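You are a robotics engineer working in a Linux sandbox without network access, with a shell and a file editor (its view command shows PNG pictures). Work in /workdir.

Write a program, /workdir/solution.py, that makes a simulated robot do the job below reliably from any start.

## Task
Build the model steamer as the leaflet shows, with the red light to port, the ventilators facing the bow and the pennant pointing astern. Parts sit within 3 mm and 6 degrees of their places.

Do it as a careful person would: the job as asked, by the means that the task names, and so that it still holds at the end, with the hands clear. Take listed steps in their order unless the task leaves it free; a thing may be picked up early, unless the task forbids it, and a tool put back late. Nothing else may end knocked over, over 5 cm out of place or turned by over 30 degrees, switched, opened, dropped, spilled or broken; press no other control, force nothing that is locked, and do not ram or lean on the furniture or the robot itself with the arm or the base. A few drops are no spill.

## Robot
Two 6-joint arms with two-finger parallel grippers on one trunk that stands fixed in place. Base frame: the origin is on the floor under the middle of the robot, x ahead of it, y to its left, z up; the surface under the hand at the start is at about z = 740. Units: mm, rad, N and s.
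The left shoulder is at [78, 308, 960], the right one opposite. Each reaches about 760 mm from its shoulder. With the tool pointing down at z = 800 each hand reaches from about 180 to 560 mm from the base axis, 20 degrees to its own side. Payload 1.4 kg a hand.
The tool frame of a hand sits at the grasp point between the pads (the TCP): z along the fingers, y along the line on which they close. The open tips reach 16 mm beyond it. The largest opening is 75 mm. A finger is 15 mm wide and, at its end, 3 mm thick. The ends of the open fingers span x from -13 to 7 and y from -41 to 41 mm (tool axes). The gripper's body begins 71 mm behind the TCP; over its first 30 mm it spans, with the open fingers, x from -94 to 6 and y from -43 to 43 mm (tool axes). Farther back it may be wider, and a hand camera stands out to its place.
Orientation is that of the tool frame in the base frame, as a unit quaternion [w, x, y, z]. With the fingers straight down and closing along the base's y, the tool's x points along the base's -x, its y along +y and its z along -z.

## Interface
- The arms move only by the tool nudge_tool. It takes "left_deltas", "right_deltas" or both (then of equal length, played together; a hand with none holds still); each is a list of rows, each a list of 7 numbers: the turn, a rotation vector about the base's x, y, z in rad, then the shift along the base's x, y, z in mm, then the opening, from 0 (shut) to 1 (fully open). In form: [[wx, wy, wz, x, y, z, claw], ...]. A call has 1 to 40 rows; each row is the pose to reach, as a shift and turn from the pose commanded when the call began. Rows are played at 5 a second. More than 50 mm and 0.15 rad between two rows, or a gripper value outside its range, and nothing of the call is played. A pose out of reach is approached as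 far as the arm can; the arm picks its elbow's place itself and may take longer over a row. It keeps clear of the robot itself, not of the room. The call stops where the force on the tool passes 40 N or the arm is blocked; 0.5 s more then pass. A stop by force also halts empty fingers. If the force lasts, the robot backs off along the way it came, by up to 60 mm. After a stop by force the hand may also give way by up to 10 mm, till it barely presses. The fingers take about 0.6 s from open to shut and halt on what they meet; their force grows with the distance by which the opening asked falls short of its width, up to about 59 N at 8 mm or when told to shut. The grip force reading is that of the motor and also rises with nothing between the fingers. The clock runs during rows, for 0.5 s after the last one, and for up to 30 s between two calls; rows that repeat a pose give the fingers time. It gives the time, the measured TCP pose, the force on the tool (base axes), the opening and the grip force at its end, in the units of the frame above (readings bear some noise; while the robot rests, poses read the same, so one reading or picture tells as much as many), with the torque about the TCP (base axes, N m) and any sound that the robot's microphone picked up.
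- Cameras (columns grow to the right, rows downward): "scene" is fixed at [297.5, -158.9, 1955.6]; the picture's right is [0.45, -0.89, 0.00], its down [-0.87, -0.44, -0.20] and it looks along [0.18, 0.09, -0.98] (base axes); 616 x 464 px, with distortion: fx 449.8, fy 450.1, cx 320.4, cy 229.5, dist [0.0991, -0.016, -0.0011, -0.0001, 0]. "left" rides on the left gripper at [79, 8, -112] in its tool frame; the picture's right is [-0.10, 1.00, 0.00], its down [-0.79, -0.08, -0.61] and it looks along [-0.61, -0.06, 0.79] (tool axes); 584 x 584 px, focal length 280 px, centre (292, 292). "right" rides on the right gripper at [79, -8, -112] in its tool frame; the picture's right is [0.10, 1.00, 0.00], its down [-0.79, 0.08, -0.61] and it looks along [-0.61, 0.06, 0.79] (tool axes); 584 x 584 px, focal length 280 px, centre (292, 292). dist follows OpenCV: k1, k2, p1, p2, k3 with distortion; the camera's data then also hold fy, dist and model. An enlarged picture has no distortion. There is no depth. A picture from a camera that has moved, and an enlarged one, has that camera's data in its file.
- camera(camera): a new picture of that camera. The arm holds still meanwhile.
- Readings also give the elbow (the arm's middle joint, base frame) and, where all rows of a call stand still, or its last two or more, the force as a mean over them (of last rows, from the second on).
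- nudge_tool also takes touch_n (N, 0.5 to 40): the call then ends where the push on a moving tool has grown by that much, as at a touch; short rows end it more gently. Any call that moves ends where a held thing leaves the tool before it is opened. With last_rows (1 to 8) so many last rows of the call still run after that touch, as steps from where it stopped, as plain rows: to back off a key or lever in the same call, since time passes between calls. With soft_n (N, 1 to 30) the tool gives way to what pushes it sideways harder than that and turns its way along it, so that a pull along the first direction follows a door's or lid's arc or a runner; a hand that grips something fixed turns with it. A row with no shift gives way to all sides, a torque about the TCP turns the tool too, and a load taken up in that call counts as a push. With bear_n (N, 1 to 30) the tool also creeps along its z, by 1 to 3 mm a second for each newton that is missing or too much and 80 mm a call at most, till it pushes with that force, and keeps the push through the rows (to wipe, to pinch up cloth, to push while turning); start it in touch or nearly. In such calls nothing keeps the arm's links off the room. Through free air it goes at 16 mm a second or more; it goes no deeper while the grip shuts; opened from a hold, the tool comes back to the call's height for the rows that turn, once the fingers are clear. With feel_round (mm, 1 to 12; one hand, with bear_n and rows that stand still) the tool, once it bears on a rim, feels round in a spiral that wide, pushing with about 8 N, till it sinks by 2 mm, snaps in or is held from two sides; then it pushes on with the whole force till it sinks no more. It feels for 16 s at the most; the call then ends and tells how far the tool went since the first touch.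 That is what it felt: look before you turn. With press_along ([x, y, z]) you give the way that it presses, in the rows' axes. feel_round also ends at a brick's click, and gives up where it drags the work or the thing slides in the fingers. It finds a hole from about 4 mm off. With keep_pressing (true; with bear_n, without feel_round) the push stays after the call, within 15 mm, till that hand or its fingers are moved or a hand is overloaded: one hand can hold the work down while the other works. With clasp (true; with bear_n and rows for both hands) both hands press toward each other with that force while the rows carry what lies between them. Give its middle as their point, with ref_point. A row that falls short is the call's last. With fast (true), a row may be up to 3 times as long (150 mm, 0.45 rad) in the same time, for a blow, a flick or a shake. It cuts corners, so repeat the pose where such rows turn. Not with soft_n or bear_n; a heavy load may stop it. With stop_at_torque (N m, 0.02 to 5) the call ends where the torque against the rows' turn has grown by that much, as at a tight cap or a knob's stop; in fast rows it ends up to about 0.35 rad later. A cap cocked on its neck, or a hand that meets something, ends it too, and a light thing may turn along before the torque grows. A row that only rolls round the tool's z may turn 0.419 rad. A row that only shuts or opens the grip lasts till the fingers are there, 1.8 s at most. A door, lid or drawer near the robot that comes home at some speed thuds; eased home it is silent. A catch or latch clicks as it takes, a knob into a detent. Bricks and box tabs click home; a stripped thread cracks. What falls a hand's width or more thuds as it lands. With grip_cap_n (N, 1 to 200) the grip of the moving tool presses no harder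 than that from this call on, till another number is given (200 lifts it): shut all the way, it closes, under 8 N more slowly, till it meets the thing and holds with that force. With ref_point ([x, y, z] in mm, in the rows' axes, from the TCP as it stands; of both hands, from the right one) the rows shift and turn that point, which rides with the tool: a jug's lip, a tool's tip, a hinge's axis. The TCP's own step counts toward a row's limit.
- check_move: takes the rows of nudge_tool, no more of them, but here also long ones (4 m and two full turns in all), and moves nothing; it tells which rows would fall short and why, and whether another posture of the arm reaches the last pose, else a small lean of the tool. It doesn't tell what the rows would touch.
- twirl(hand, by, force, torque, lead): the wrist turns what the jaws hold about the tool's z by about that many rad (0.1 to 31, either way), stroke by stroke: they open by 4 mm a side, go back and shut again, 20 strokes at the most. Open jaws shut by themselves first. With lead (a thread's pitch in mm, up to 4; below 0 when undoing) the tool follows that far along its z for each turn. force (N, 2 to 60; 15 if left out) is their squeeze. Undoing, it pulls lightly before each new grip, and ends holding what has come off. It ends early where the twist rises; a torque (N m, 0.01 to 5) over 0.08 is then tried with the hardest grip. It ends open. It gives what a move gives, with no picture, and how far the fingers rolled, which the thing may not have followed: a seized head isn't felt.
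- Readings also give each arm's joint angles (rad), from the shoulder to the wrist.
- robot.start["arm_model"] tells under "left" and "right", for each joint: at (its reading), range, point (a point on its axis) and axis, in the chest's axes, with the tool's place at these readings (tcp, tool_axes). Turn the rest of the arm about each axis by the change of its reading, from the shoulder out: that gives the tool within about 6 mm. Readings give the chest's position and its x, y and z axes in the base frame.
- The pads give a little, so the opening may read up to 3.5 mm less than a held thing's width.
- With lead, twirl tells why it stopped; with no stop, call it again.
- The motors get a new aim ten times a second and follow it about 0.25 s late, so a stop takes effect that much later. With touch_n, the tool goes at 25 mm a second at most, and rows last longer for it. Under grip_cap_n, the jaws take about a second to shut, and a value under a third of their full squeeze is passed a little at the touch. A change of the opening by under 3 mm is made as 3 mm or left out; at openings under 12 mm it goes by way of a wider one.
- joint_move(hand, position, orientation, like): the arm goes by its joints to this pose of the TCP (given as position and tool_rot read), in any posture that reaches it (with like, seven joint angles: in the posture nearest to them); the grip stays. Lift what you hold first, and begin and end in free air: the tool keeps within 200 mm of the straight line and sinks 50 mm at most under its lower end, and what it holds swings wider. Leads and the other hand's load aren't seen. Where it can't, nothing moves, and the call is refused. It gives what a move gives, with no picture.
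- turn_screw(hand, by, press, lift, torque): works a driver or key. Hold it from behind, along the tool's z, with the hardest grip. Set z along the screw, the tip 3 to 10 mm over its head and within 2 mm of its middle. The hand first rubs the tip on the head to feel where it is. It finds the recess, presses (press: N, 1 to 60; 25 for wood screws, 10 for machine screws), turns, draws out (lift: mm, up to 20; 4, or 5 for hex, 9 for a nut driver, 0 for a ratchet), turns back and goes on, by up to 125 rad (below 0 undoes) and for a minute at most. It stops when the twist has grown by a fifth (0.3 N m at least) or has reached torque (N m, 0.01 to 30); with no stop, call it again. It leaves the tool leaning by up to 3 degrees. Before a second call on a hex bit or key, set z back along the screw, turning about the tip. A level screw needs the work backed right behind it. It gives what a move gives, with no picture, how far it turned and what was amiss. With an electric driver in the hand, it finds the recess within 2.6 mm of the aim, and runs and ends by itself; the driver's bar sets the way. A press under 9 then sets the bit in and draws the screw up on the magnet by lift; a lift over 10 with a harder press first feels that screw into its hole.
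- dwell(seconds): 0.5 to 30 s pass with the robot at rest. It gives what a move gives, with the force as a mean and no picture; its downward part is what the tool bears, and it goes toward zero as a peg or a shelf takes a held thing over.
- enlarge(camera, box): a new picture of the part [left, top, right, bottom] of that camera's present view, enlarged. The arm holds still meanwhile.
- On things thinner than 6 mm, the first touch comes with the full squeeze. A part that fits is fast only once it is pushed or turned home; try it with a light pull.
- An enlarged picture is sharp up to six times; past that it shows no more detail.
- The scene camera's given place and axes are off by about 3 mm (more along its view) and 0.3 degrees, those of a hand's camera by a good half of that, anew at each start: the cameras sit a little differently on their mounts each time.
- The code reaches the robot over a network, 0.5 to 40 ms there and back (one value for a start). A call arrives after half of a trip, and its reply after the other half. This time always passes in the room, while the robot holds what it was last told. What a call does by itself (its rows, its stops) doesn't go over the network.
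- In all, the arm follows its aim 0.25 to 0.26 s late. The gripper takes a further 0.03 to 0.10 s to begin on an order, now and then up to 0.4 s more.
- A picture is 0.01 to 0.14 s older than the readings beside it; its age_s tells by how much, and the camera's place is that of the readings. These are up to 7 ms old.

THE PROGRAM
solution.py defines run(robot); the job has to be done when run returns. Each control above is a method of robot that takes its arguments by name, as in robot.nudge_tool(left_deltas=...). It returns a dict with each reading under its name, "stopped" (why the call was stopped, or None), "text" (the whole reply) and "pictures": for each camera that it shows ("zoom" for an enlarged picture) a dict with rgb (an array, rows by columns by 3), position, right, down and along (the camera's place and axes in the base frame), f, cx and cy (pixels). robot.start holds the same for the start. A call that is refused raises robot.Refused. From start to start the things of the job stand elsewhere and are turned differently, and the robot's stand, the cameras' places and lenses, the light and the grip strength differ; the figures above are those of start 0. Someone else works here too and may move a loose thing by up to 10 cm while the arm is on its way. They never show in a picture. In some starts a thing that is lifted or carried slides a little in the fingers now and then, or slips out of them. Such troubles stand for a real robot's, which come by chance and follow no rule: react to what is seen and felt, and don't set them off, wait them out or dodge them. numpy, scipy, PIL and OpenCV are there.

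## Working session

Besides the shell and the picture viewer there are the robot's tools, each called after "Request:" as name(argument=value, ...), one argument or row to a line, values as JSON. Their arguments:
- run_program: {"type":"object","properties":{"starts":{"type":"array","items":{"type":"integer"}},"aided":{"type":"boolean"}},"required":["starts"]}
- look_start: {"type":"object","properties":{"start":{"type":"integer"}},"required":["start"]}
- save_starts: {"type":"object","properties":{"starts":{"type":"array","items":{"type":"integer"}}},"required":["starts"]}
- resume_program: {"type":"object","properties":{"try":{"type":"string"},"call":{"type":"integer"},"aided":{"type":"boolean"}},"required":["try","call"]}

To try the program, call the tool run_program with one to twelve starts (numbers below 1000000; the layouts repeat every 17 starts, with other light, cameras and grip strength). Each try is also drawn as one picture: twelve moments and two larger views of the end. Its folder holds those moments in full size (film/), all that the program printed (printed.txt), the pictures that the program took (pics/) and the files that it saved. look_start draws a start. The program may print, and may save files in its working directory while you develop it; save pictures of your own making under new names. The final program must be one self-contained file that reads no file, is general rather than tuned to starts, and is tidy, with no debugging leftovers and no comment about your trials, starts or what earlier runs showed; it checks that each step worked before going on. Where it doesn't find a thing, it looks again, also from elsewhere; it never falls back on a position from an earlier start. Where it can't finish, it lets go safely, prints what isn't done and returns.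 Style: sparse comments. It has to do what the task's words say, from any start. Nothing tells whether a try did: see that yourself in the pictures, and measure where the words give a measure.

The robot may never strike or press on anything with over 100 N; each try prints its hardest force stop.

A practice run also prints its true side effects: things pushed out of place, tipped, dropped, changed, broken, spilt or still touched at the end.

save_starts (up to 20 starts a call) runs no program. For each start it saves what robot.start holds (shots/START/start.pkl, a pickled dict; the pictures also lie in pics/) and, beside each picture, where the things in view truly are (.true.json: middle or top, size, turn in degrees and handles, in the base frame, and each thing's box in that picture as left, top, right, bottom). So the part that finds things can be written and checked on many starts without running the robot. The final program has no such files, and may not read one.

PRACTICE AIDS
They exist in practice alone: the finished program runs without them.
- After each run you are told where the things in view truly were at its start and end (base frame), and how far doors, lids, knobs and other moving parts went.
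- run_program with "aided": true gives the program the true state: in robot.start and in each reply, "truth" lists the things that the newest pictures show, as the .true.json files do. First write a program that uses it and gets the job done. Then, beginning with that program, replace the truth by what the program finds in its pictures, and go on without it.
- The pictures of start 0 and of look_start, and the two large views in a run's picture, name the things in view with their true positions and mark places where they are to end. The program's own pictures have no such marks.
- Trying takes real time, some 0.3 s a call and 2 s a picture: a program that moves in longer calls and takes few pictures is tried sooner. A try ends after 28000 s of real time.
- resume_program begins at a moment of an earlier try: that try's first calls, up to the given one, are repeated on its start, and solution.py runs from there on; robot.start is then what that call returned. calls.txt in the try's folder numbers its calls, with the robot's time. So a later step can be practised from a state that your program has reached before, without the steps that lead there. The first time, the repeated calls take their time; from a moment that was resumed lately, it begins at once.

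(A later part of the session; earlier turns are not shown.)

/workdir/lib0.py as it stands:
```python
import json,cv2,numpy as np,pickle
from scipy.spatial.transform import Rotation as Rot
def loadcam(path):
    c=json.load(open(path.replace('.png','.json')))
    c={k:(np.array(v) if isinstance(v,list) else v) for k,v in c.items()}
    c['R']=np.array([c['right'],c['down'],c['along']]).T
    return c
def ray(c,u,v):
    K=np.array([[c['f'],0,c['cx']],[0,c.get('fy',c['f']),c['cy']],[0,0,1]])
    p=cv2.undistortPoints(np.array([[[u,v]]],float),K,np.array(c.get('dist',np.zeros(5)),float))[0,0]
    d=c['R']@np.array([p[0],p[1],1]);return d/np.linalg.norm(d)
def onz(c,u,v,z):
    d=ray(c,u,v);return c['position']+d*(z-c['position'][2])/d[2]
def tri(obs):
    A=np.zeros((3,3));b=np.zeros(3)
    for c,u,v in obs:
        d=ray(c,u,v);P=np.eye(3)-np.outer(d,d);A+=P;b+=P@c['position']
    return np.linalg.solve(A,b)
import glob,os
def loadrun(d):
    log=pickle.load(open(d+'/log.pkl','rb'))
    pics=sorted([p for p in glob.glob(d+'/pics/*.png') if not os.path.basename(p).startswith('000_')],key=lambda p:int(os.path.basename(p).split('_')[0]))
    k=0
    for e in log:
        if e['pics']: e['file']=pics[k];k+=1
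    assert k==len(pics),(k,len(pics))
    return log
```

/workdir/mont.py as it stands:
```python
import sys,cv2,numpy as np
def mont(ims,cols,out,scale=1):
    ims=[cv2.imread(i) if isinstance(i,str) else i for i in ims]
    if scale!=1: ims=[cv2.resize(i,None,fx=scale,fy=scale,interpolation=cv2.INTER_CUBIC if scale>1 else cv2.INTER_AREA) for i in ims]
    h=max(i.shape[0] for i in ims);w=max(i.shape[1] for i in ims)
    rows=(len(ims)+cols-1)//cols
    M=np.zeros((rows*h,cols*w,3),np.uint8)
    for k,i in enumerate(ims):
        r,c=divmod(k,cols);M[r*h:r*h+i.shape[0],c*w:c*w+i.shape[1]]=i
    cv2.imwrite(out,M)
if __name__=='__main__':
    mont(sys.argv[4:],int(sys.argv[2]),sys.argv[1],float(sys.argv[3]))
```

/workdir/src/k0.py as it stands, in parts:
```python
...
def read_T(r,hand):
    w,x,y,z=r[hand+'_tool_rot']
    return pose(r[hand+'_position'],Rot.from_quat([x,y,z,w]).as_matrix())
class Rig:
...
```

View /workdir/v/a.png

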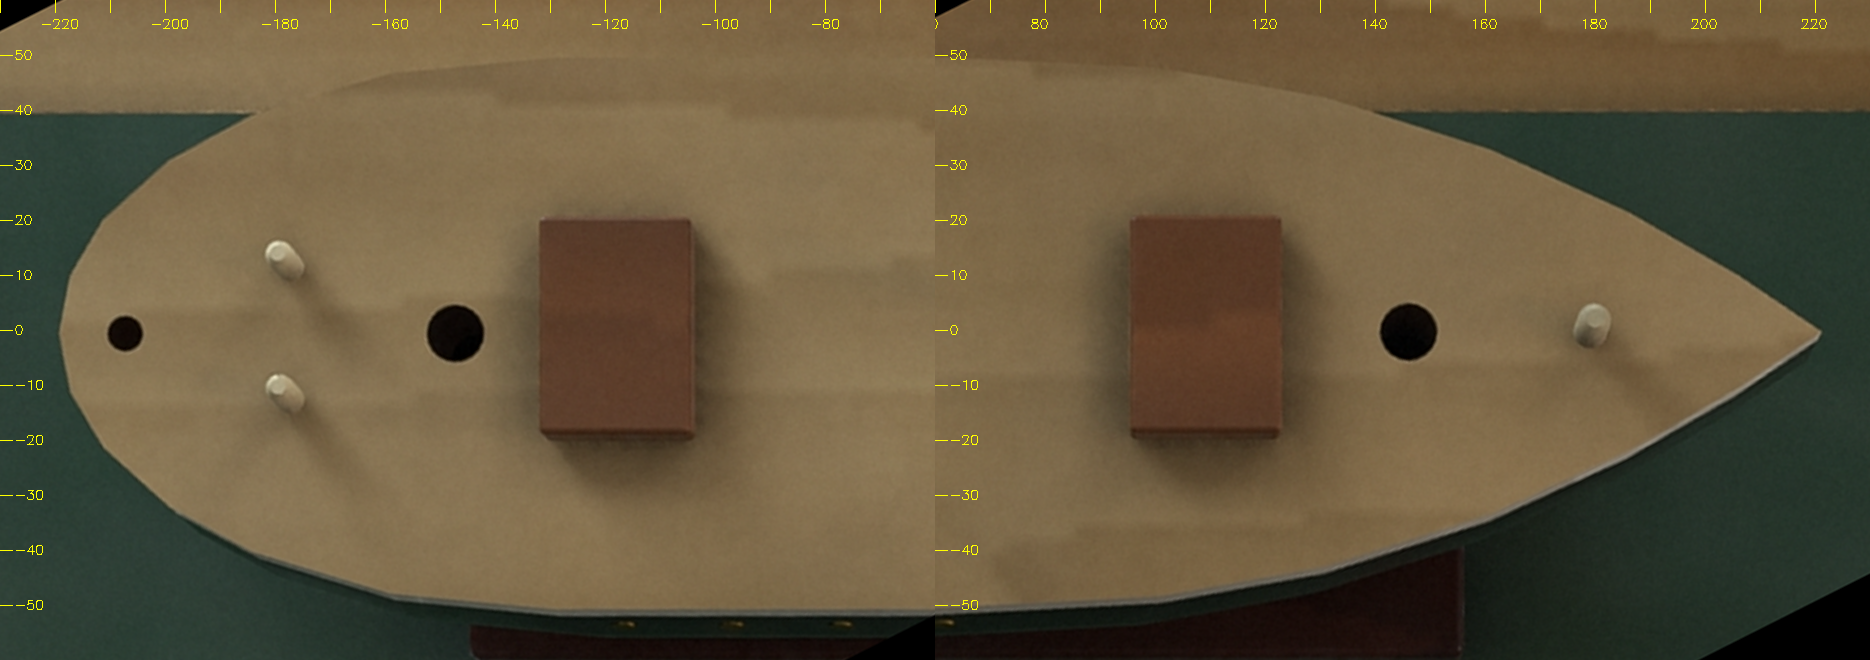

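View /workdir/v/b.png

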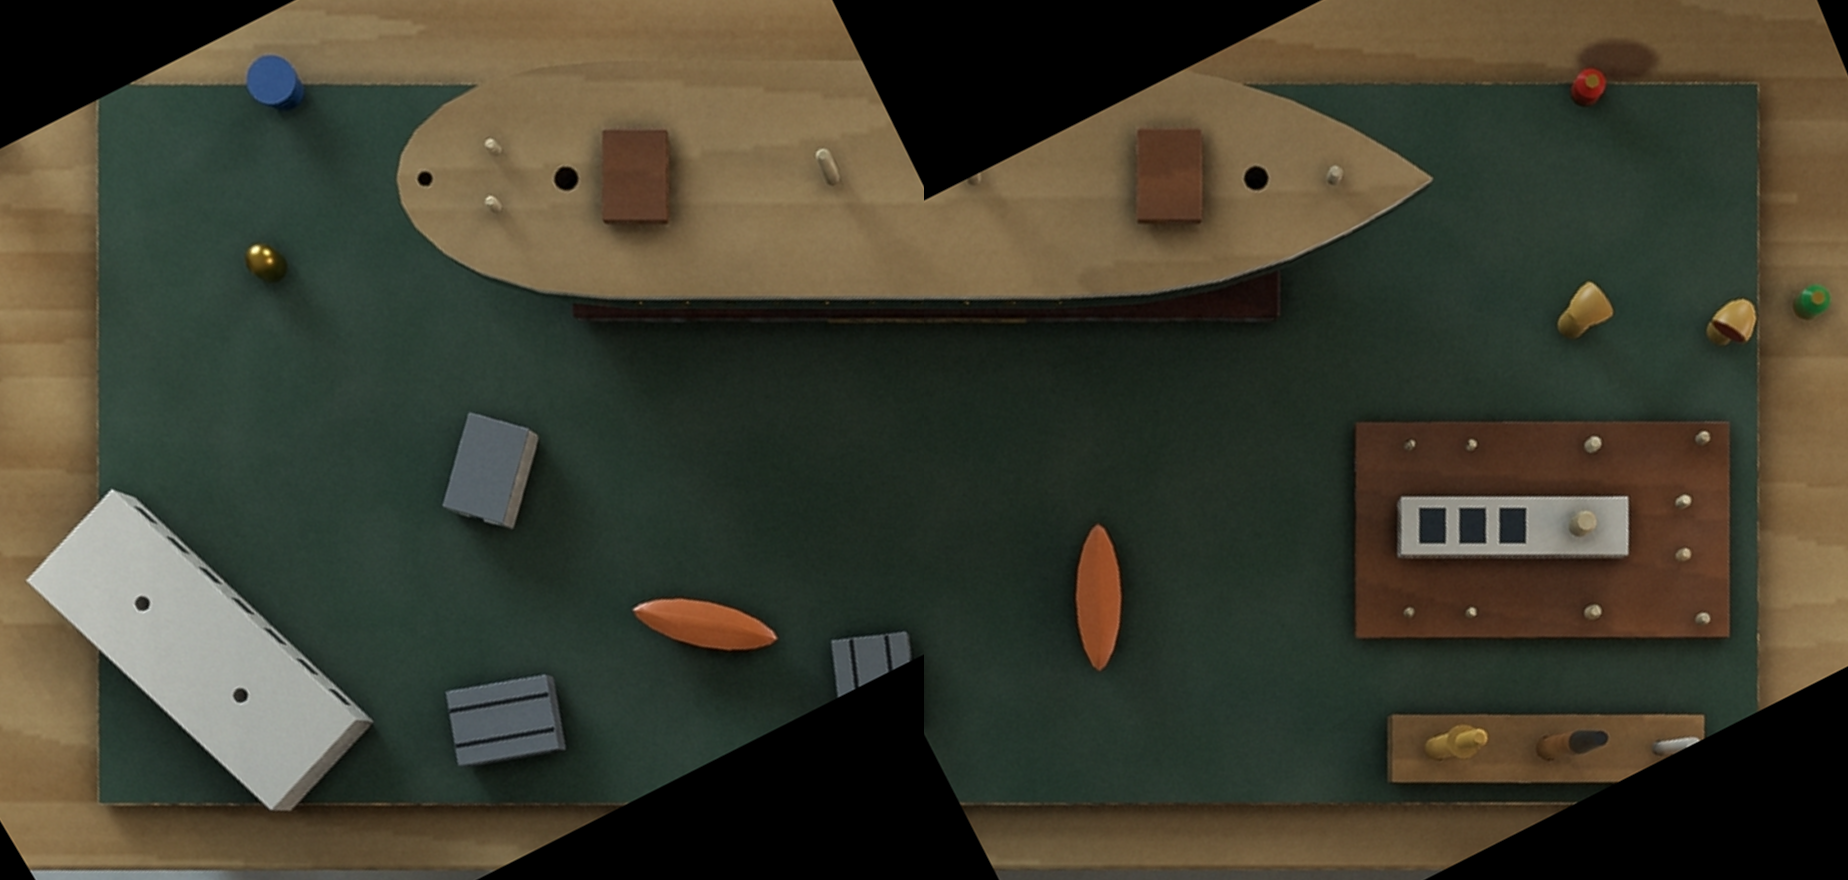

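```bash
cd /workdir; cat > src/a_math.py <<'E'
"""Builds the model steamer: finds the parts by fitting their shapes to pictures, then sets them by sight."""
import itertools
import math

import cv2
import numpy as np
from scipy.spatial import ConvexHull
from scipy.spatial.transform import Rotation

# ---------------------------------------------------------------- poses

DEG = math.pi / 180
UP = np.array([0.0, 0.0, 1.0])
norm = np.linalg.norm


def rx(a):
    c, s = math.cos(a), math.sin(a)
    return np.array([[1, 0, 0], [0, c, -s], [0, s, c]])


def ry(a):
    c, s = math.cos(a), math.sin(a)
    return np.array([[c, 0, s], [0, 1, 0], [-s, 0, c]])


def rz(a):
    c, s = math.cos(a), math.sin(a)
    return np.array([[c, -s, 0], [s, c, 0], [0, 0, 1]])


def rotmat(w):
    return cv2.Rodrigues(np.array(w, float))[0]


def rotvec(R):
    return Rotation.from_matrix(R).as_rotvec()


def pose(p=(0, 0, 0), R=None):
    T = np.eye(4)
    T[:3, 3] = p
    if R is not None:
        T[:3, :3] = R
    return T


def inv(T):
    return pose(-T[:3, :3].T @ T[:3, 3], T[:3, :3].T)


def apply(T, P):
    return np.asarray(P, float) @ T[:3, :3].T + T[:3, 3]


def shifted(T, d):
    return pose(T[:3, 3] + d, T[:3, :3])


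def twist(x, pivot):
    """The motion that turns by x[:3] about the pivot and shifts by x[3:]."""
    R = rotmat(x[:3])
    return pose(pivot - R @ pivot + x[3:], R)


def gap(A, B):
    """Turn and shift, in the outer axes, that take pose A to pose B."""
    return np.r_[rotvec(B[:3, :3] @ A[:3, :3].T), B[:3, 3] - A[:3, 3]]


def unit(v):
    return v / max(norm(v), 1e-9)


def wrap(a):
    return (a + math.pi) % (2 * math.pi) - math.pi


def yaw_of(T):
    return math.atan2(T[1, 0], T[0, 0])


def tilt_of(T):
    return math.acos(max(-1.0, min(1.0, T[2, 2])))

E
cat > src/b_shape.py <<'E'

# ---------------------------------------------------------------- shapes made of convex solids


def box(x0, x1, y0, y1, z0, z1):
    return np.array(list(itertools.product((x0, x1), (y0, y1), (z0, z1))), float)


def block(lx, ly, z0, z1, x=0.0, y=0.0):
    return box(x - lx / 2, x + lx / 2, y - ly / 2, y + ly / 2, z0, z1)


def lathe(profile, x=0.0, y=0.0, n=32):
    a = np.arange(n) * 2 * math.pi / n
    return np.array([(x + r * math.cos(t), y + r * math.sin(t), z) for r, z in profile for t in a])


def rod(r, z0, z1, x=0.0, y=0.0, n=32):
    return lathe([(r, z0), (r, z1)], x, y, n)


def mirrored(rows):
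    return np.array([(x, s * y, z) for x, y, z in rows for s in (1, -1)], float)


class Shape:
    """Convex solids (points, colour), with samples along their edges and on their faces."""

    def __init__(self, solids, step=1.0):
        self.solids = [np.asarray(points, float) for points, _ in solids]
        self.points = np.vstack(self.solids)
        self.low, self.high = self.points.min(0), self.points.max(0)
        self.centre = (self.low + self.high) / 2
        self.radius = norm(self.points - self.centre, axis=1).max()
        hulls = [ConvexHull(points) for points in self.solids]
        self.planes = [np.unique(h.equations.round(5), axis=0) for h in hulls]
        self.boxes = np.array([(points.min(0), points.max(0)) for points in self.solids])
        rng = np.random.default_rng(0)
        edges, faces, first = [], [], 0
        for k, (hull, (points, colour)) in enumerate(zip(hulls, solids)):
            normals = hull.equations[:, :3]
            for i, corners in enumerate(hull.simplices):
                for c, j in enumerate(hull.neighbors[i]):
                    if j > i and normals[i] @ normals[j] < 0.99999:
                        a, b = np.delete(corners, c)
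                        length = norm(points[a] - points[b])
                        n = max(1, round(length / step))
                        edges += [(first + a, first + b, (m + 0.5) / n, length / n, *normals[i], *normals[j])
                                  for m in range(n) if length > 0.3]
                tri = points[corners]
                area = norm(np.cross(tri[1] - tri[0], tri[2] - tri[0])) / 2
                n = int(area / (2 * step) ** 2 + rng.random())
                faces += [(*p, *normals[i], k) for p in rng.dirichlet((1, 1, 1), n) @ tri]
            first += len(points)
        edges, faces = rng.permutation(np.array(edges)), rng.permutation(np.array(faces))
        self.ends, self.share, self.length = edges[:, :2].astype(int), edges[:, 2:3], edges[:, 3]
        self.n1, self.n2 = edges[:, 4:7], edges[:, 7:10]
        a, b = self.points[self.ends[:, 0]], self.points[self.ends[:, 1]]
        self.edge, self.along = a + (b - a) * self.share, (b - a) / norm(b - a, axis=1)[:, None]
        self.crease = (self.n1 * self.n2).sum(1) < math.cos(33 * DEG)
        faces = faces[self.distance(faces[:, :3] + 0.06 * faces[:, 3:6]) > 0.03]
        self.skin, self.skin_normal = faces[:, :3], faces[:, 3:6]
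        self.skin_colour = np.array([solids[int(k)][1] for k in faces[:, 6]])

    def distance(self, P, reach=10.0):
        """About how far points lie outside the shape, up to reach."""
        out = np.full(len(P), float(reach))
        for planes, (low, high) in zip(self.planes, self.boxes):
            near = np.flatnonzero(((P > low - reach) & (P < high + reach)).all(1))
            if len(near):
                Q = P[near]
                boxed = norm(np.maximum(np.maximum(low - Q, Q - high), 0), axis=1)
                d = (Q @ planes[:, :3].T + planes[:, 3]).max(1)
                out[near] = np.minimum(out[near], np.where(d > 0, np.maximum(d, boxed), d))
        return out

    def hides(self, eye, P, margin=0.0):
        """Which points the shape hides from the eye."""
        hidden = np.zeros(len(P), bool)
        rays = P - eye
        reach = norm(rays, axis=1)
        rays = rays / reach[:, None]
        middles = self.boxes.mean(1) - eye
        radii = norm(self.boxes[:, 1] - self.boxes[:, 0], axis=1) / 2 + margin
        ahead = rays @ middles.T
        close = ((middles ** 2).sum(1) - ahead ** 2 < radii ** 2) & (ahead - radii < reach[:, None])
        for k in np.flatnonzero(close.any(0)):
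            i, planes = np.flatnonzero(close[:, k] & ~hidden), self.planes[k]
            slope = rays[i] @ planes[:, :3].T
            slope[np.abs(slope) < 1e-9] = 1e-9
            t = (margin - planes[:, :3] @ eye - planes[:, 3]) / slope
            enter = np.where(slope < 0, t, 0).max(1)
            leave = np.where(slope > 0, t, np.inf).min(1)
            hidden[i] = enter < np.minimum(leave - 0.05, reach[i] - 0.4)
        return hidden

E
cat > src/d_see.py <<'E'

# ---------------------------------------------------------------- fitting shapes to pictures


class Picture:
    """One picture; T is where its camera is believed to be."""

    def __init__(self, data, T=None):
        u, _, v = np.linalg.svd(np.array([data['right'], data['down'], data['along']], float).T)
        self.read = pose(data['position'], u @ v)
        self.T = self.read if T is None else T
        self.f, self.c = float(data['f']), np.array([data['cx'], data['cy']], float) - 0.5
        rgb = np.ascontiguousarray(data['rgb'][..., :3])
        if np.any(data.get('dist', 0)):
            K = np.array([[self.f, 0, self.c[0]], [0, data.get('fy', self.f), self.c[1]], [0, 0, 1]])
            plain = K.copy()
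            plain[1, 1] = self.f
            rgb = cv2.undistort(rgb, K, np.array(data['dist'], float), None, plain)
        self.rgb = cv2.GaussianBlur(rgb.astype(np.float32), (0, 0), 0.7)
        self.size = np.array(rgb.shape[1::-1])

    def project(self, P):
        Q = (np.asarray(P, float) - self.T[:3, 3]) @ self.T[:3, :3]
        depth = np.maximum(Q[..., 2:], 1e-3)
        return Q[..., :2] / depth * self.f + self.c, depth[..., 0]

    def inside(self, uv, border=3):
        return ((uv >= border) & (uv <= self.size - 1 - border)).all(-1)

    def rays(self, uv):
        uv = np.asarray(uv, float)
        return np.concatenate([(uv - self.c) / self.f, np.ones(uv.shape[:-1] + (1,))], -1) @ self.T[:3, :3].T

    def on_level(self, uv, z):
        d = self.rays(uv)
        return self.T[:3, 3] + d * (z - self.T[2, 3]) / np.minimum(d[..., 2:], -1e-6)

    def sample(self, uv, image=None):
        uv = np.asarray(uv, np.float32)
        flat = uv.reshape(len(uv), -1, 2)
        image = self.rgb if image is None else image
        out = cv2.remap(image, flat[..., 0], flat[..., 1], cv2.INTER_LINEAR, borderMode=cv2.BORDER_REPLICATE)
        return out.reshape(uv.shape[:-1] + image.shape[2:])


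def unhidden(eye, P, bodies):
    """Bodies are (shape, pose, margin)."""
    seen = np.ones(len(P), bool)
    for shape, T, margin in bodies:
        i = np.flatnonzero(seen)
        if len(i):
            back = inv(T)
            seen[i] = ~shape.hides(apply(back, eye), apply(back, P[i]), margin)
    return seen


def outline(pic, shape, T, blockers=(), spacing=3.0, most=500):
    """The shape's edge samples that show in a picture: index, point, pixel, normal in the picture, depth."""
    eye = pic.T[:3, 3]
    sight = apply(inv(T), eye) - shape.edge
    reach = norm(sight, axis=1)
    a, b = (sight * shape.n1).sum(1) / reach, (sight * shape.n2).sum(1) / reach
    i = np.flatnonzero(((a > 0) != (b > 0)) | (shape.crease & (np.minimum(a, b) > 0.1)))
    P = apply(T, shape.edge[i])
    uv, depth = pic.project(P)
    run = pic.project(P + 0.1 * shape.along[i] @ T[:3, :3].T)[0] - uv
    scale = norm(run, axis=1) + 1e-9
    keep = pic.inside(uv) & (depth > 30)
    wanted = scale * 10 * shape.length[i] / spacing
    wanted *= min(1.0, most / max(np.minimum(wanted, 1)[keep].sum(), 1))
    keep = np.flatnonzero(keep & (i / len(shape.edge) < wanted))
    keep = keep[unhidden(eye, P[keep], [(shape, T, 0.0), *blockers])]
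    normal = run[keep][:, ::-1] * (1, -1) / scale[keep, None]
    return i[keep], P[keep], uv[keep], normal, depth[keep]


def find_edges(pic, uv, normal, reach):
    """How far along each normal the likeliest edge lies, and how clear it is (0 to 1)."""
    r = int(math.ceil(reach)) + 2
    steps = np.arange(-r, r + 1.0)
    side = normal[:, ::-1] * (1, -1)
    grid = (uv[:, None, None] + steps[:, None, None] * normal[:, None, None]
            + np.array([-1.5, 0, 1.5])[:, None] * side[:, None, None])
    line = pic.sample(grid).mean(2)
    level = (line[:, 2:] + line[:, :-2]).mean(2) / 2
    slope = norm(line[:, 2:] - line[:, :-2], axis=2) / np.sqrt(level + 30)
    left, mid, right = slope[:, :-2], slope[:, 1:-1], slope[:, 2:]
    clear = np.clip((mid - 0.35) / 1.3, 0, 1) * ((mid >= left) & (mid > right))
    k = (clear * mid ** 0.3 * np.exp(-0.5 * (steps[2:-2] / (0.6 * reach)) ** 2)).argmax(1)
    n = np.arange(len(uv))
    left, mid, right = left[n, k], mid[n, k], right[n, k]
    return steps[2:-2][k] + 0.5 * (left - right) / np.minimum(left - 2 * mid + right, -1e-6), clear[n, k]


def edge_gradient(pic, uv, normal, depth):
    """Pixels along the normal for each mm that a point moves."""
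    g = np.c_[normal * pic.f, -(normal * (uv - pic.c)).sum(1)] / depth[:, None]
    return g @ pic.T[:3, :3].T


class Fit:
    def __init__(self, move, info, support, count):
        self.move, self.info, self.support, self.count = move, info, support, count


def align(pics, bodies, pivot, prior, blockers=(), reaches=(8, 5, 3, 2, 2), start=None, most=400):
    """The common motion about a pivot that lays the bodies' (shape, pose) edges on those of the pictures."""
    x = np.zeros(6) if start is None else np.array(start, float)
    info, support, count = np.zeros((6, 6)), 0.0, 0
    for reach in reaches:
        move = twist(x, pivot)
        moved = [(shape, move @ T, 0.0) for shape, T in bodies]
        rows = []
        for pic in pics:
            for k, (shape, T, _) in enumerate(moved):
                _, P, uv, normal, depth = outline(pic, shape, T, [*moved[:k], *moved[k + 1:], *blockers], most=most)
                if len(P):
                    off, clear = find_edges(pic, uv, normal, reach)
                    g = edge_gradient(pic, uv, normal, depth)
                    noise = np.hypot(0.15 + 0.12 * reach, 0.05 * pic.f / depth)
                    rows.append(np.c_[np.cross(P - pivot - x[3:], g), g, off, clear, noise])
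        if not rows:
            return Fit(move, info, 0.0, 0)
        rows = np.vstack(rows)
        J, off, clear, noise = rows[:, :6], rows[:, 6], rows[:, 7], rows[:, 8]
        step = np.zeros(6)
        for width in (4.0, 3.0, 2.0, 1.5, 1.5):
            w = 0.25 * clear / noise ** 2 / (1 + ((off - J @ step) / (width * noise)) ** 2) ** 2
            info = J.T @ (J * w[:, None])
            step = np.linalg.solve(info + prior, J.T @ (w * off) - prior @ x)
        x = np.r_[rotvec(rotmat(step[:3]) @ rotmat(x[:3])), x[3:] + step[3:]]
        support = float((clear * np.exp(-0.5 * ((off - J @ step) / (1.5 * noise)) ** 2)).mean())
        count = len(off)
    return Fit(twist(x, pivot), info, support, count)


def spread(turn, shift, R=np.eye(3)):
    """The weight of a belief with these deviations (degrees, mm) along the axes R."""
    W = np.zeros((6, 6))
    W[:3, :3] = R @ np.diag(1 / (np.broadcast_to(turn, 3) * DEG) ** 2) @ R.T
    W[3:, 3:] = R @ np.diag(1 / np.broadcast_to(shift, 3).astype(float) ** 2) @ R.T
    return W

E
cat > pmodels.py <<'E'
# parametric models for calibration
from types import SimpleNamespace as NS
def peg(x,y,z,r,h,c=1.5,ch=None,n=20):
    ch=c if ch is None else ch
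    return (lathe([(r,z),(r,z+h-ch),(r-c,z+h)],x,y,n),'peg')
def disc(r,z,x=0,y=0): return (rod(r,z-.1,z+.1,x,y,24),'dark')
PAR={};MOD={}
def model(step,**p):
    def f(fn): PAR[fn.__name__]=p;MOD[fn.__name__]=(fn,step);return fn
    return f
HX=[-218,-212,-200,-185,-160,-130,60,100,130,160,185,205]
@model(2.0,dz=81.,xs=-220.,xb=220.,**{f'w{i}':w for i,w in enumerate([11.,21,32,40.5,47.5,50,50,48,43,34,22.5,11])},band=4.,h1=-208.,h2=-148.,h3=145.,r1=3.2,r2=5.1,ca=-118.,cf=108.,cl=27.,cw=39.,chh=5.,pa=-33.,pf=27.,pr=2.8,ph=38.,pc=1.5,sx=-178.,sy=12.,sr=2.5,sh=9.,bx=178.,br=3.,bh=10.,stl=320.,stw=130.,sth=12.,stx=0.,mx0=-377.,mx1=377.,my0=-285.,my1=41.,rx0=212.,rx1=350.,ry0=-254.,ry1=-226.,rh=20.,inset=1.)
def room(p):
    W=[getattr(p,f'w{i}') for i in range(12)];z=p.dz
    ring=lambda z,k:[(p.xs+k,0.01,z)]+[(x,w-k,z) for x,w in zip(HX,W)]+[(p.xb-k,0.01,z)]
    return [(mirrored(ring(z,0)+ring(z-p.band,0.01)),'wood'),
      disc(p.r1,z,p.h1),disc(p.r2,z,p.h2),disc(p.r2,z,p.h3),
      (block(p.cl,p.cw,z,z+p.chh,p.ca),'brown'),(block(p.cl,p.cw,z,z+p.chh,p.cf),'brown'),
      peg(p.pa,0,z,p.pr,p.ph,p.pc),peg(p.pf,0,z,p.pr,p.ph,p.pc),peg(p.sx,p.sy,z,p.sr,p.sh,1.2),peg(p.sx,-p.sy,z,p.sr,p.sh,1.2),peg(p.bx,0,z,p.br,p.bh),
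      (block(p.stl,p.stw,0,p.sth,p.stx),'dark'),(box(p.mx0,p.mx1,p.my0,p.my1,-1,0),'mat'),(box(p.rx0,p.rx1,p.ry0,p.ry1,0,p.rh),'wood')]
def belly():
    W=[11.,21,32,40.5,47.5,50,50,48,43,34,22.5,11]
    return [(mirrored([(-219,0.01,76),(219,0.01,76),(216,0.01,52),(-213,0.01,52)]+[(x,w-.6,76) for x,w in zip(HX,W)]+[(x*.98,w*.97,52) for x,w in zip(HX,W)]+[(-170,10,22),(185,2,22),(-120,30,24),(100,30,24)]),'dark')]
E
cat > dev.py <<'E'
import sys,json,pickle,glob,os,time
import numpy as np
np.set_printoptions(suppress=True,precision=2,linewidth=190)
for f in ('src/a_math.py','src/b_shape.py','src/d_see.py','pmodels.py'): exec(compile(open(f).read(),f,'exec'))
from lib0 import loadrun
from mont import mont
def loadpic(f):
    d=json.load(open(f.replace('.png','.json')));d['rgb']=cv2.imread(f)[...,::-1]
    p=Picture(d);p.file=f;return p
def build(n,p=None):
    return Shape(MOD[n][0](NS(**(p or PAR[n]))),MOD[n][1])
def draw(pic,bodies,blockers=(),flip=True,scale=1,label=None):
    im=(255*(np.clip(pic.rgb[...,::-1],0,255)/255.)**.75).astype('u1').copy()
    if scale!=1: im=cv2.resize(im,None,fx=scale,fy=scale,interpolation=cv2.INTER_CUBIC)
    bs=[(b[0],b[1],0.0) for b in bodies]
    for k,(s,T,_) in enumerate(bs):
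        _,P,uv,n,d=outline(pic,s,T,[*bs[:k],*bs[k+1:],*blockers],spacing=4/scale,most=2500)
        for u in uv: cv2.circle(im,tuple(np.round(((u+.5)*scale-.5)*16).astype(int)),12,(255,0,255),-1,cv2.LINE_AA,4)
    if flip: im=im[::-1,::-1].copy()
    if label: cv2.putText(im,label,(5,22),0,.7,(0,255,255),2)
    return im
def read_T(r,hand):
    w,x,y,z=r[hand+'_tool_rot']
    return pose(r[hand+'_position'],Rotation.from_quat([x,y,z,w]).as_matrix())
def looks(run):
    """group pictures by camera pose"""
    out=[]
    for e in loadrun(run):
        if 'file' not in e: continue
        p=loadpic(e['file'])
        for o in out[::-1][:3]:
            if o.cam==e['cam'] and np.abs(o.pics[0].read-p.read).max()<.3 and np.abs(o.pics[0].read-p.read)[:3,:3].max()<.002:
                o.pics.append(p);break
        else:
            o=NS(cam=e['cam'],pics=[p],r=e['r'],cmd=e['cmd'],run=run,name=None);out.append(o)
        if 'name' in e:o.name=e['name']
    return out
E
cat > t6.py <<'E'
from dev import *
R=build('room');B=Shape(belly(),3)
W=pose((580,-80,750),rz(-90*DEG))
ims=[]
for s in (0,3):
    L=looks(f'runs/006_start{s}')[0]
    t=time.time();f=align(L.pics[1:7],[(R,W)],W[:3,3],spread(1,10),[(B,W,0)],reaches=(12,8,5,3,2));print(time.time()-t,f.support,f.count,gap(W,f.move@W))
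    ims+=[draw(L.pics[k],[(R,f.move@W)],[(B,W,0)],False) for k in (1,2,6)]
mont(ims,3,'v/a.png')
E
python3 t6.py
```

```text
0.11602091789245605 0.3691809618288239 2490 [-0.    0.   -0.   -1.23 -1.28 -0.8 ]
0.10389971733093262 0.3198819191456192 2209 [ -0.02  -0.    -0.    -8.99 -19.23  14.29]
```

View /workdir/v/a.png

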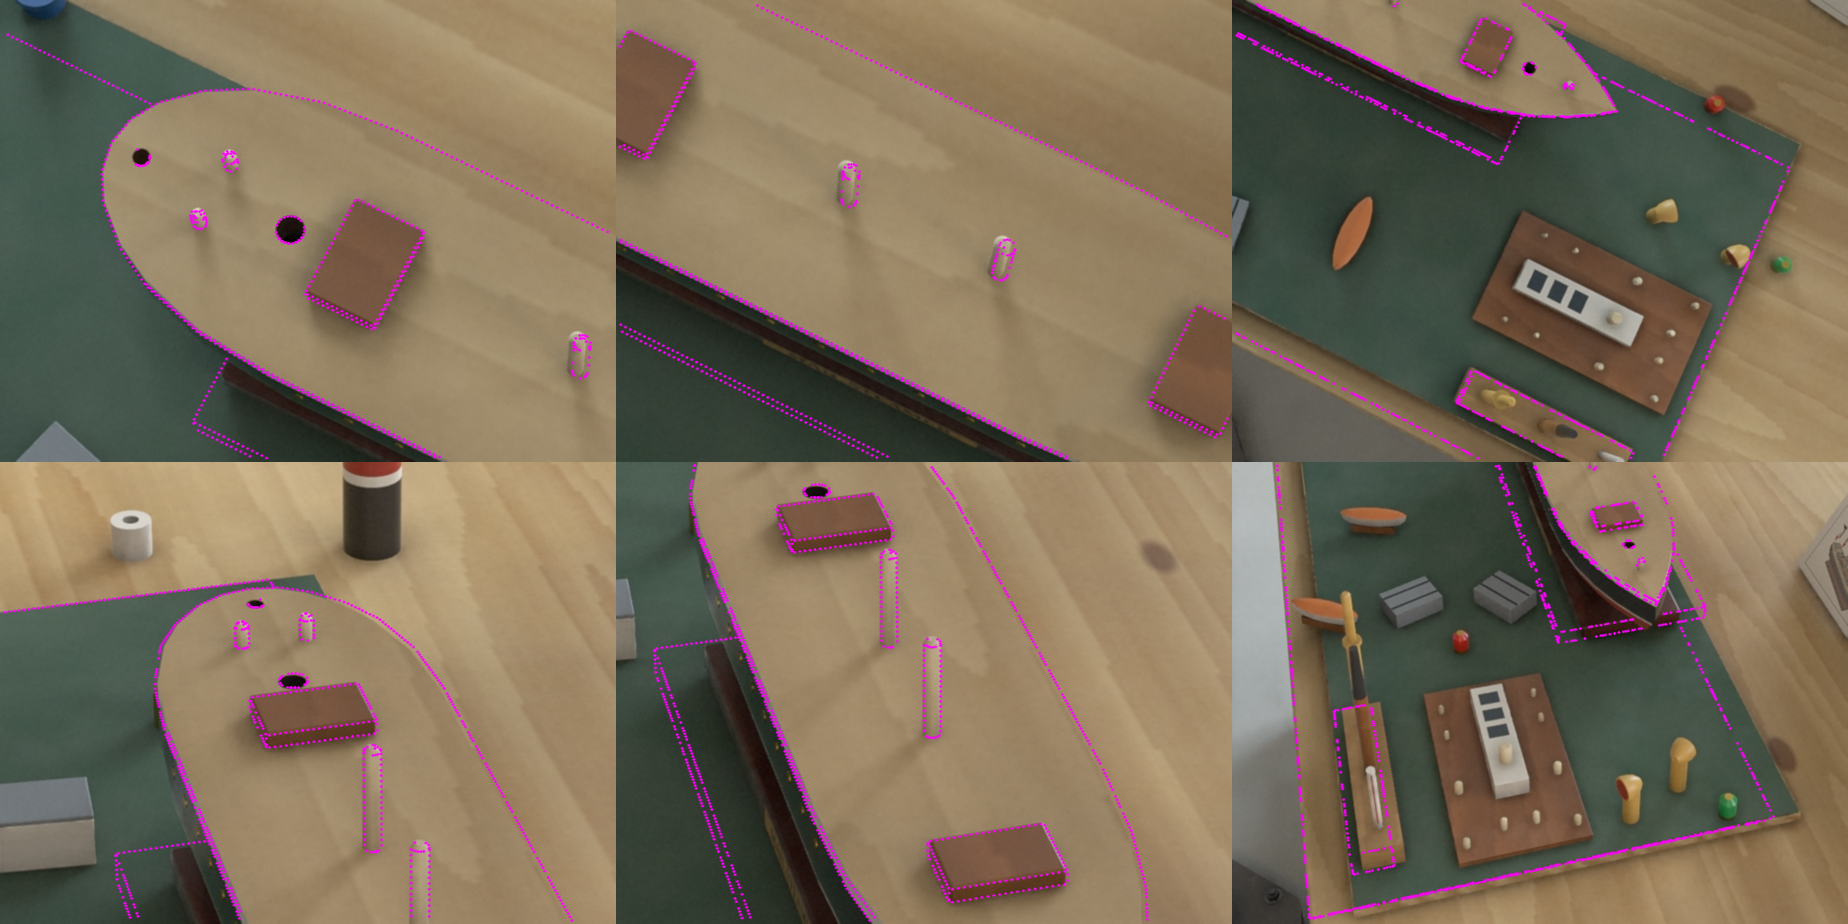

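```bash
cd /workdir; sed -i 's/stl=320.,stw=130./stl=318.,stw=90./; s/my0=-285.,my1=41./my0=-264.5,my1=61./; s/ry0=-254.,ry1=-226.,rh=20./ry0=-255.,ry1=-225.,rh=20./' pmodels.py
cat >> pmodels.py <<'E'
def decal(x0,x1,y0,y1,z0,z1,c='dark'): return (box(x0,x1,y0,y1,z0,z1),c)
@model(1.5,l=150.,w=56.,h=28.,hx=30.,hr=3.3,wp=20.,ww=11.,w0=12.,w1=22.)
def saloon(p):
    return [(block(p.l,p.w,0,p.h),'white'),disc(p.hr,p.h,p.hx),disc(p.hr,p.h,-p.hx)]+[(block(p.ww,.4,p.w0,p.w1,k*p.wp,s*p.w/2),'dark') for k in range(-3,4) for s in(1,-1)]
@model(1.5,l=170.,w=98.,t=6.,c0=-65.,c1=38.,cw=26.,ch=20.,fx=18.,fr=6.,fh=16.,s0=-50.,sp=18.,sl=12.,sw=16.,b0=-60.,b1=-32.,by=38.,br=2.3,bh=7.,vx=23.,vy=38.,vr=3.3,vh=10.,lx=73.,ly=41.,lr=2.8,lh=9.,wx=64.,wy=12.,wr=2.8,wh=10.)
def deck(p):
    o=[(block(p.l,p.w,0,p.t),'brown'),(box(p.c0,p.c1,-p.cw/2,p.cw/2,p.t,p.ch),'white'),peg(p.fx,0,p.ch,p.fr,p.fh)]
    o+=[(block(p.sl,p.sw,p.ch-.1,p.ch+.2,p.s0+k*p.sp),'dark') for k in range(3)]
    for s in(1,-1): o+=[peg(p.b0,s*p.by,p.t,p.br,p.bh,1),peg(p.b1,s*p.by,p.t,p.br,p.bh,1),peg(p.vx,s*p.vy,p.t,p.vr,p.vh),peg(p.lx,s*p.ly,p.t,p.lr,p.lh,1.2),peg(p.wx,s*p.wy,p.t,p.wr,p.wh,1.2)]
    return o
@model(.7,l=30.,w=44.,h=27.,t=29.,pr=2.8,ph=9.,w0=15.,w1=24.,wp=13.5,ww=10.,wl=20.)
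def wheelhouse(p):
    return [(block(p.l,p.w,0,p.h),'orange'),(block(p.l,p.w,p.h,p.t),'white'),peg(0,0,p.t,p.pr,p.ph,1.2)]+[(block(.4,p.ww,p.w0,p.w1,s*p.l/2,k*p.wp),'dark') for k in(-1,0,1) for s in(1,-1)]+[(block(p.wl,.4,p.w0,p.w1,0,s*p.w/2),'dark') for s in(1,-1)]
@model(.7,l=28.,w=44.,h=20.5,t=22.,pr=3.,pz=12.)
def cabin(p):
    return [(block(p.l,p.w,0,p.h),'white'),(block(p.l,p.w,p.h,p.t),'grey')]+[(rod(p.pr,s*p.w/2-.2,s*p.w/2+.2,0,p.pz,20)[:,[0,2,1]],'dark') for s in(1,-1)]
@model(.7,l=34.,w=46.,h=16.,bx=8.,bw=2.4,bl=45.)
def hatch(p):
    return [(block(p.l,p.w,0,p.h),'grey')]+[(block(p.bw,p.bl,p.h-.1,p.h+.3,s*p.bx),'dark') for s in(1,-1)]
@model(.8,r=13.,h=68.,z0=38.,z1=42.,z2=52.,z3=56.)
def funnel(p):
    z=[0,p.z0,p.z1,p.z2,p.z3,p.h]
    return [(rod(p.r,a,b),c) for a,b,c in zip(z,z[1:],('dark','white','red','white','dark'))]
@model(.4,r=7.5,z0=12.,r1=6.8,z1=15.5,r2=5.,z2=18.2,r3=2.5,z3=19.7,h=20.)
def binnacle(p):
    return [(lathe([(p.r,0),(p.r,p.z0),(p.r1,p.z1),(p.r2,p.z2),(p.r3,p.z3),(.5,p.h)]),'brass')]
@model(.4,r0=8.5,z0=4.,r1=7.2,z1=9.,r2=8.,z2=14.,r=11.,h=19.)
def capstan(p):
    return [(lathe([(p.r0,0),(p.r0,p.z0),(p.r1,p.z1),(p.r1-.5,p.z2)]),'blue'),(rod(p.r,p.z2,p.h),'blue')]
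@model(.4,r=6.5,z0=3.,z1=14.,r1=3.,h=19.)
def light(p):
    return [(rod(p.r,0,p.z0),'brass'),(lathe([(p.r,p.z0),(p.r,p.z1),(p.r1,p.h)]),'red')]
@model(.4,r=9.,h=16.,hr=3.8)
def barrel(p):
    return [(rod(p.r,0,p.h),'white'),(rod(p.hr,-.1,p.h+.1),'dark')]
@model(.5,r=6.,h=32.,cz=35.,x0=-7.,r0=2.5,x1=-5.,r1=5.8,x2=0.,r2=8.,x3=8.,r3=9.,mr=7.7,pitch=0.)
def vent(p):
    T=pose((0,0,p.cz),ry(math.pi/2-p.pitch/20))
    return [(rod(p.r,0,p.h),'yellow'),(apply(T,lathe([(p.r0,p.x0),(p.r1,p.x1),(p.r2,p.x2),(p.r3,p.x3)])),'yellow'),(apply(T,rod(p.mr,p.x3-.1,p.x3+.2)),'red')]
BX=[0,10,19,26,30.5]
@model(.7,bl=44.,bw=12.,bh=8.,l=33.,g=19.,top=22.,tip=21.,**{f'w{i}':w for i,w in enumerate([10.,9.5,7.8,5.2,2.6])},mid=.85,mz=13.,ml=31.,low=.45,lz=8.,ll=26.)
def boat(p):
    W=[getattr(p,f'w{i}') for i in range(5)]
    ring=lambda z,k,l:[(s*x*l/33,w*k,z) for x,w in zip(BX+[33],W+[.3]) for s in(1,-1)]
    return [(block(p.bl,p.bw,0,p.bh),'brown'),(mirrored(ring(p.g,1,p.l)+ring(p.mz,p.mid,p.ml)+ring(p.lz,p.low,p.ll)),'white'),
       (mirrored(ring(p.g,1,p.l)+[(s*10,.5,p.top) for s in(1,-1)]+[(s*(p.l-2.5),.3,p.tip) for s in(1,-1)]),'orange')]
@model(.8,r=4.6,z0=113.,z1=116.,cr=7.,tr=3.3,h=153.)
def foremast(p):
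    return [(lathe([(p.r-1.5,0),(p.r,1.5),(p.r,p.z0)]),'yellow'),(rod(p.cr,p.z0,p.z1),'yellow'),(lathe([(p.tr,p.z1),(p.tr,p.h-1.5),(p.tr-1.5,p.h)]),'yellow')]
@model(.8,r=4.8,z0=104.,tr=2.8,h=145.)
def mainmast(p):
    return [(lathe([(p.r-1.5,0),(p.r,1.5),(p.r,p.z0)]),'orange'),(lathe([(p.r,p.z0),(p.tr,p.h)]),'dark')]
@model(.6,r=2.8,h=74.,z0=52.,z1=72.,zt=62.,l=34.,t=.5)
def flag(p):
    return [(lathe([(p.r-1,0),(p.r,1),(p.r,p.h)]),'white'),(mirrored([(p.r,p.t,p.z0),(p.r,p.t,p.z1),(p.l,p.t,p.zt)]),'red')]
@model(1.5,x1=6.,x0=-4.,zt=16.,tt=3.,y0=0.,zk=-6.,xk1=6.5,xk0=-22.,tk=9.,yk=0.,zb=-66.,xb1=7.,xb0=-62.,zb0=-50.,tb=32.,yb=1.5,tb0=32.)
def finger(p):
    knee=[(p.xk1,p.yk,p.zk),(p.xk0,p.yk,p.zk),(p.xk1,p.tk,p.zk),(p.xk0,p.tk,p.zk)]
    return [(np.array([(p.x1,p.y0,p.zt),(p.x0,p.y0,p.zt),(p.x1,p.tt,p.zt),(p.x0,p.tt,p.zt)]+knee),'dark'),
      (np.array(knee+[(p.xb1,p.yb,p.zb),(p.xb1,p.tb,p.zb),(p.xb0,p.yb,p.zb0),(p.xb0,p.tb0,p.zb0),(p.xb0,p.yb,p.zb),(p.xb0,p.tb0,p.zb)]),'dark')]
def body(): return [(box(-94,7,-50,50,-101,-62),'dark'),(rod(30,-170,-101,-44),'dark')]
E
cat >> dev.py <<'E'
if os.path.exists('par.json'):
    for k,v in json.load(open('par.json')).items(): PAR[k].update({a:b for a,b in v.items() if a in PAR[k]})
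MIR=np.diag([1.,-1,1,1])
def grip_bodies(T,width,F,Bd,margin=0.):
    return [(F,T@pose((0,width/2,0)),margin),(F,T@MIR@pose((0,width/2,0)),margin),(Bd,T,margin)]
E
cat > t7.py <<'E'
from dev import *
F=build('finger');Bd=Shape(body(),3)
L=looks('runs/006_start0')
ims=[]
for l in L[1:11]:
    print(l.cam,len(l.pics),l.r['left_grip_width'],[p.file[-12:] for p in l.pics])
for li,pi in ((2,0),(2,1),(6,1),(8,1),(1,1),(1,3),(3,3),(7,3)):
    l=L[li];T=read_T(l.r,'left');ims.append(draw(l.pics[pi],grip_bodies(T,l.r['left_grip_width'],F,Bd)))
mont(ims,4,'v/a.png',.8)
E
python3 t7.py
```

```text
Traceback (most recent call last):
  File "/workdir/t7.py", line 6, in <module>
    print(l.cam,len(l.pics),l.r['left_grip_width'],[p.file[-12:] for p in l.pics])
                            ~~~^^^^^^^^^^^^^^^^^^^
KeyError: 'left_grip_width'
```

View /workdir/v/a.png

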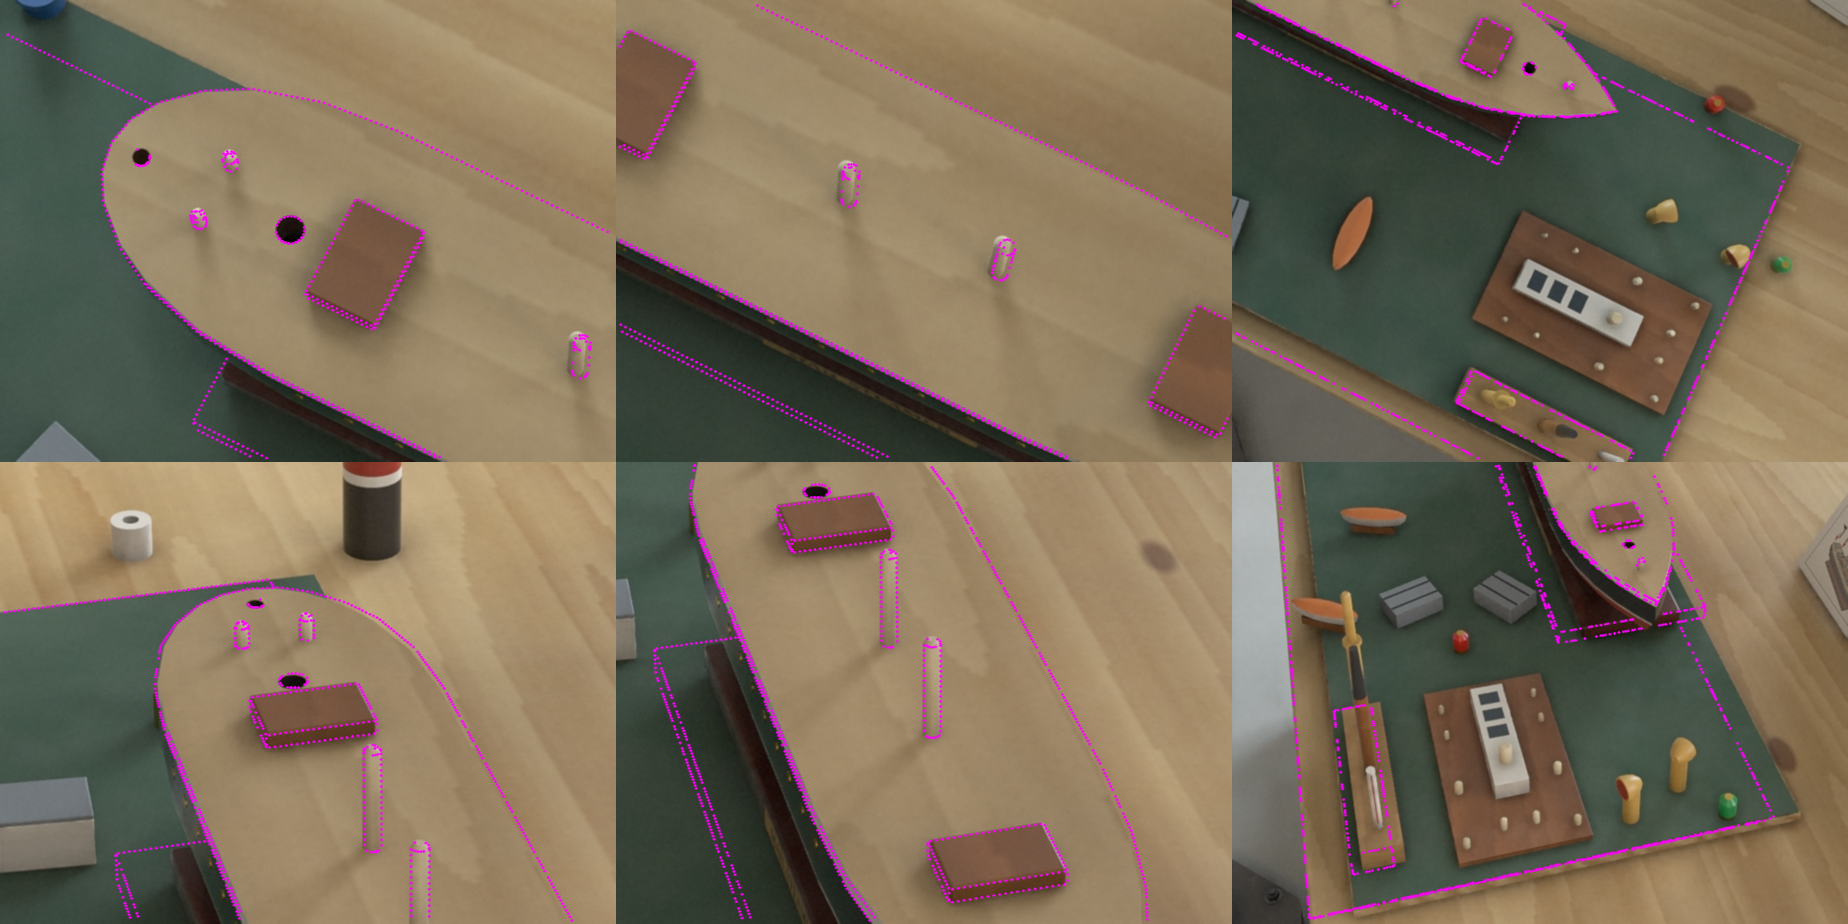

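```bash
cd /workdir; python3 - <<'E'
s=open('lib0.py').read()
s=s.replace("    for e in log:\n","    last={}\n    for e in log:\n        last={**last,**e['r']};e['r']=last\n")
open('lib0.py','w').write(s)
E
rm v/a.png; python3 t7.py; python3 -c "
import pickle;l=pickle.load(open('runs/006_start0/log.pkl','rb'));print([e['r'] for e in l if e['kind']=='cam'][1])"
```

```text
right 8 75.0 ['17_right.png', '018_zoom.png', '19_right.png', '020_zoom.png', '25_right.png', '026_zoom.png', '27_right.png', '028_zoom.png']
left 2 75.0 ['021_left.png', '022_zoom.png']
left 2 22.8 ['029_left.png', '030_zoom.png']
right 8 22.8 ['34_right.png', '035_zoom.png', '36_right.png', '037_zoom.png', '42_right.png', '043_zoom.png', '44_right.png', '045_zoom.png']
left 2 22.8 ['038_left.png', '039_zoom.png']
left 2 0.0 ['046_left.png', '047_zoom.png']
right 4 75.0 ['51_right.png', '052_zoom.png', '53_right.png', '054_zoom.png']
left 2 75.0 ['055_left.png', '056_zoom.png']
right 4 75.0 ['62_right.png', '063_zoom.png', '64_right.png', '065_zoom.png']
right 8 75.0 ['67_right.png', '068_zoom.png', '69_right.png', '070_zoom.png', '71_right.png', '072_zoom.png', '73_right.png', '074_zoom.png']
{'stopped': None, 'text': 'taken', 'taken': '', 'truth': [{'name': 'long saloon', 'centre': [384.0, 247.0, 764.0], 'size': [150.0, 56.0, 28.0], 'yaw': 47.0, 'tilt': 0, 'foot_top_z': [750.0, 778.0]}, {'name': 'boat deck', 'centre': [440.0, -360.0, 768.0], 'size': [170.0, 98.0, 36.0], 'yaw': -90.0, 'tilt': 0, 'foot_top_z': [750.0, 786.0], 'handles': [[440.0, -330.0, 763.0]]}, {'name': 'wheelhouse', 'centre': [539.0, 388.0, 759.0], 'size': [30.0, 44.0, 38.0], 'yaw': 3.0, 'tilt': 0, 'foot_top_z': [740.0, 778.0]}, {'name': 'stern cabin', 'centre': [466.0, 117.0, 761.0], 'size': [28.0, 44.0, 22.0], 'yaw': 74.0, 'tilt':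 0, 'foot_top_z': [750.0, 772.0]}, {'name': 'funnel', 'centre': [626.0, 358.0, 774.0], 'size': [26.0, 26.0, 68.0], 'yaw': -105.0, 'tilt': 0, 'foot_top_z': [740.0, 808.0]}, {'name': 'brass binnacle', 'centre': [561.0, 220.0, 760.0], 'size': [15.0, 15.0, 20.0], 'yaw': 176.0, 'tilt': 0, 'foot_top_z': [750.0, 770.0]}, {'name': 'capstan', 'centre': [641.0, 214.0, 759.0], 'size': [22.0, 21.0, 19.0], 'yaw': 83.0, 'tilt': 0, 'foot_top_z': [750.0, 769.0]}, {'name': 'red side light', 'centre': [640.0, -380.0, 759.0], 'size': [13.0, 13.0, 19.0], 'yaw': -72.0, 'tilt': 0, 'foot_top_z': [750.0, 769.0]}, {'name': 'cowl ventilator', 'centre': [534.0, -374.0, 772.0], 'size': [15.0, 18.0, 44.0], 'yaw': -53.0, 'tilt': 0, 'foot_top_z': [750.0, 794.0]}, {'name': 'lifeboat', 'centre': [396.0, 19.0, 761.0], 'size': [66.0, 20.0, 22.0], 'yaw': -101.0, 'tilt': 0, 'foot_top_z': [750.0, 772.0]}, {'name': 'hatch cover', 'centre': [353.0, 111.0, 758.0], 'size': [34.0, 46.0, 16.0], 'yaw': 10.0, 'tilt': 0, 'foot_top_z': [750.0, 766.0]}, {'name': 'green side light', 'centre': [545.0, -484.0, 749.0], 'size': [13.0, 13.0, 19.0], 'yaw': 107.0, 'tilt': 0, 'foot_top_z': [740.0, 759.0]}, {'name': 'cowl ventilator', 'centre': [531.0, -442.0, 772.0], 'size': [15.0, 18.0, 44.0], 'yaw': 147.0, 'tilt': 0, 'foot_top_z': [750.0, 794.0]}, {'name': 'lifeboat', 'centre': [408.0, -158.0, 761.0], 'size': [66.0, 20.0, 22.0], 'yaw': -180.0, 'tilt': 0, 'foot_top_z': [750.0, 772.0]}, {'name': 'hatch cover', 'centre': [368.0, -57.0, 758.0], 'size': [34.0, 46.0, 16.0], 'yaw': -83.0, 'tilt': 0, 'foot_top_z': [750.0, 766.0]}, {'name': 'foremast', 'centre': [340.0, -310.0, 826.0], 'size': [14.0, 14.0, 153.0], 'yaw': -90.0, 'tilt': 0, 'foot_top_z': [750.0, 903.0]}]}Traceback (most recent call last):
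  File "/workdir/t7.py", line 8, in <module>
    l=L[li];T=read_T(l.r,'left');ims.append(draw(l.pics[pi],grip_bodies(T,l.r['left_grip_width'],F,Bd)))
                                                 ~~~~~~^^^^
IndexError: list index out of range
```

View /workdir/v/a.png

```text
The path /workdir/v/a.png does not exist. Please provide a valid path.
```

```bash
cd /workdir; cat > t7.py <<'E'
from dev import *
F=build('finger');Bd=Shape(body(),3)
L=looks('runs/006_start0')
ims=[]
for li,pi in ((2,0),(2,1),(3,1),(6,1),(1,1),(1,3),(4,3),(7,3)):
    l=L[li];T=read_T(l.r,'left');ims.append(draw(l.pics[pi],grip_bodies(T,l.r['left_grip_width'],F,Bd)))
mont(ims,4,'v/a.png',.8)
E
python3 t7.py
```

```text
(no output)
```

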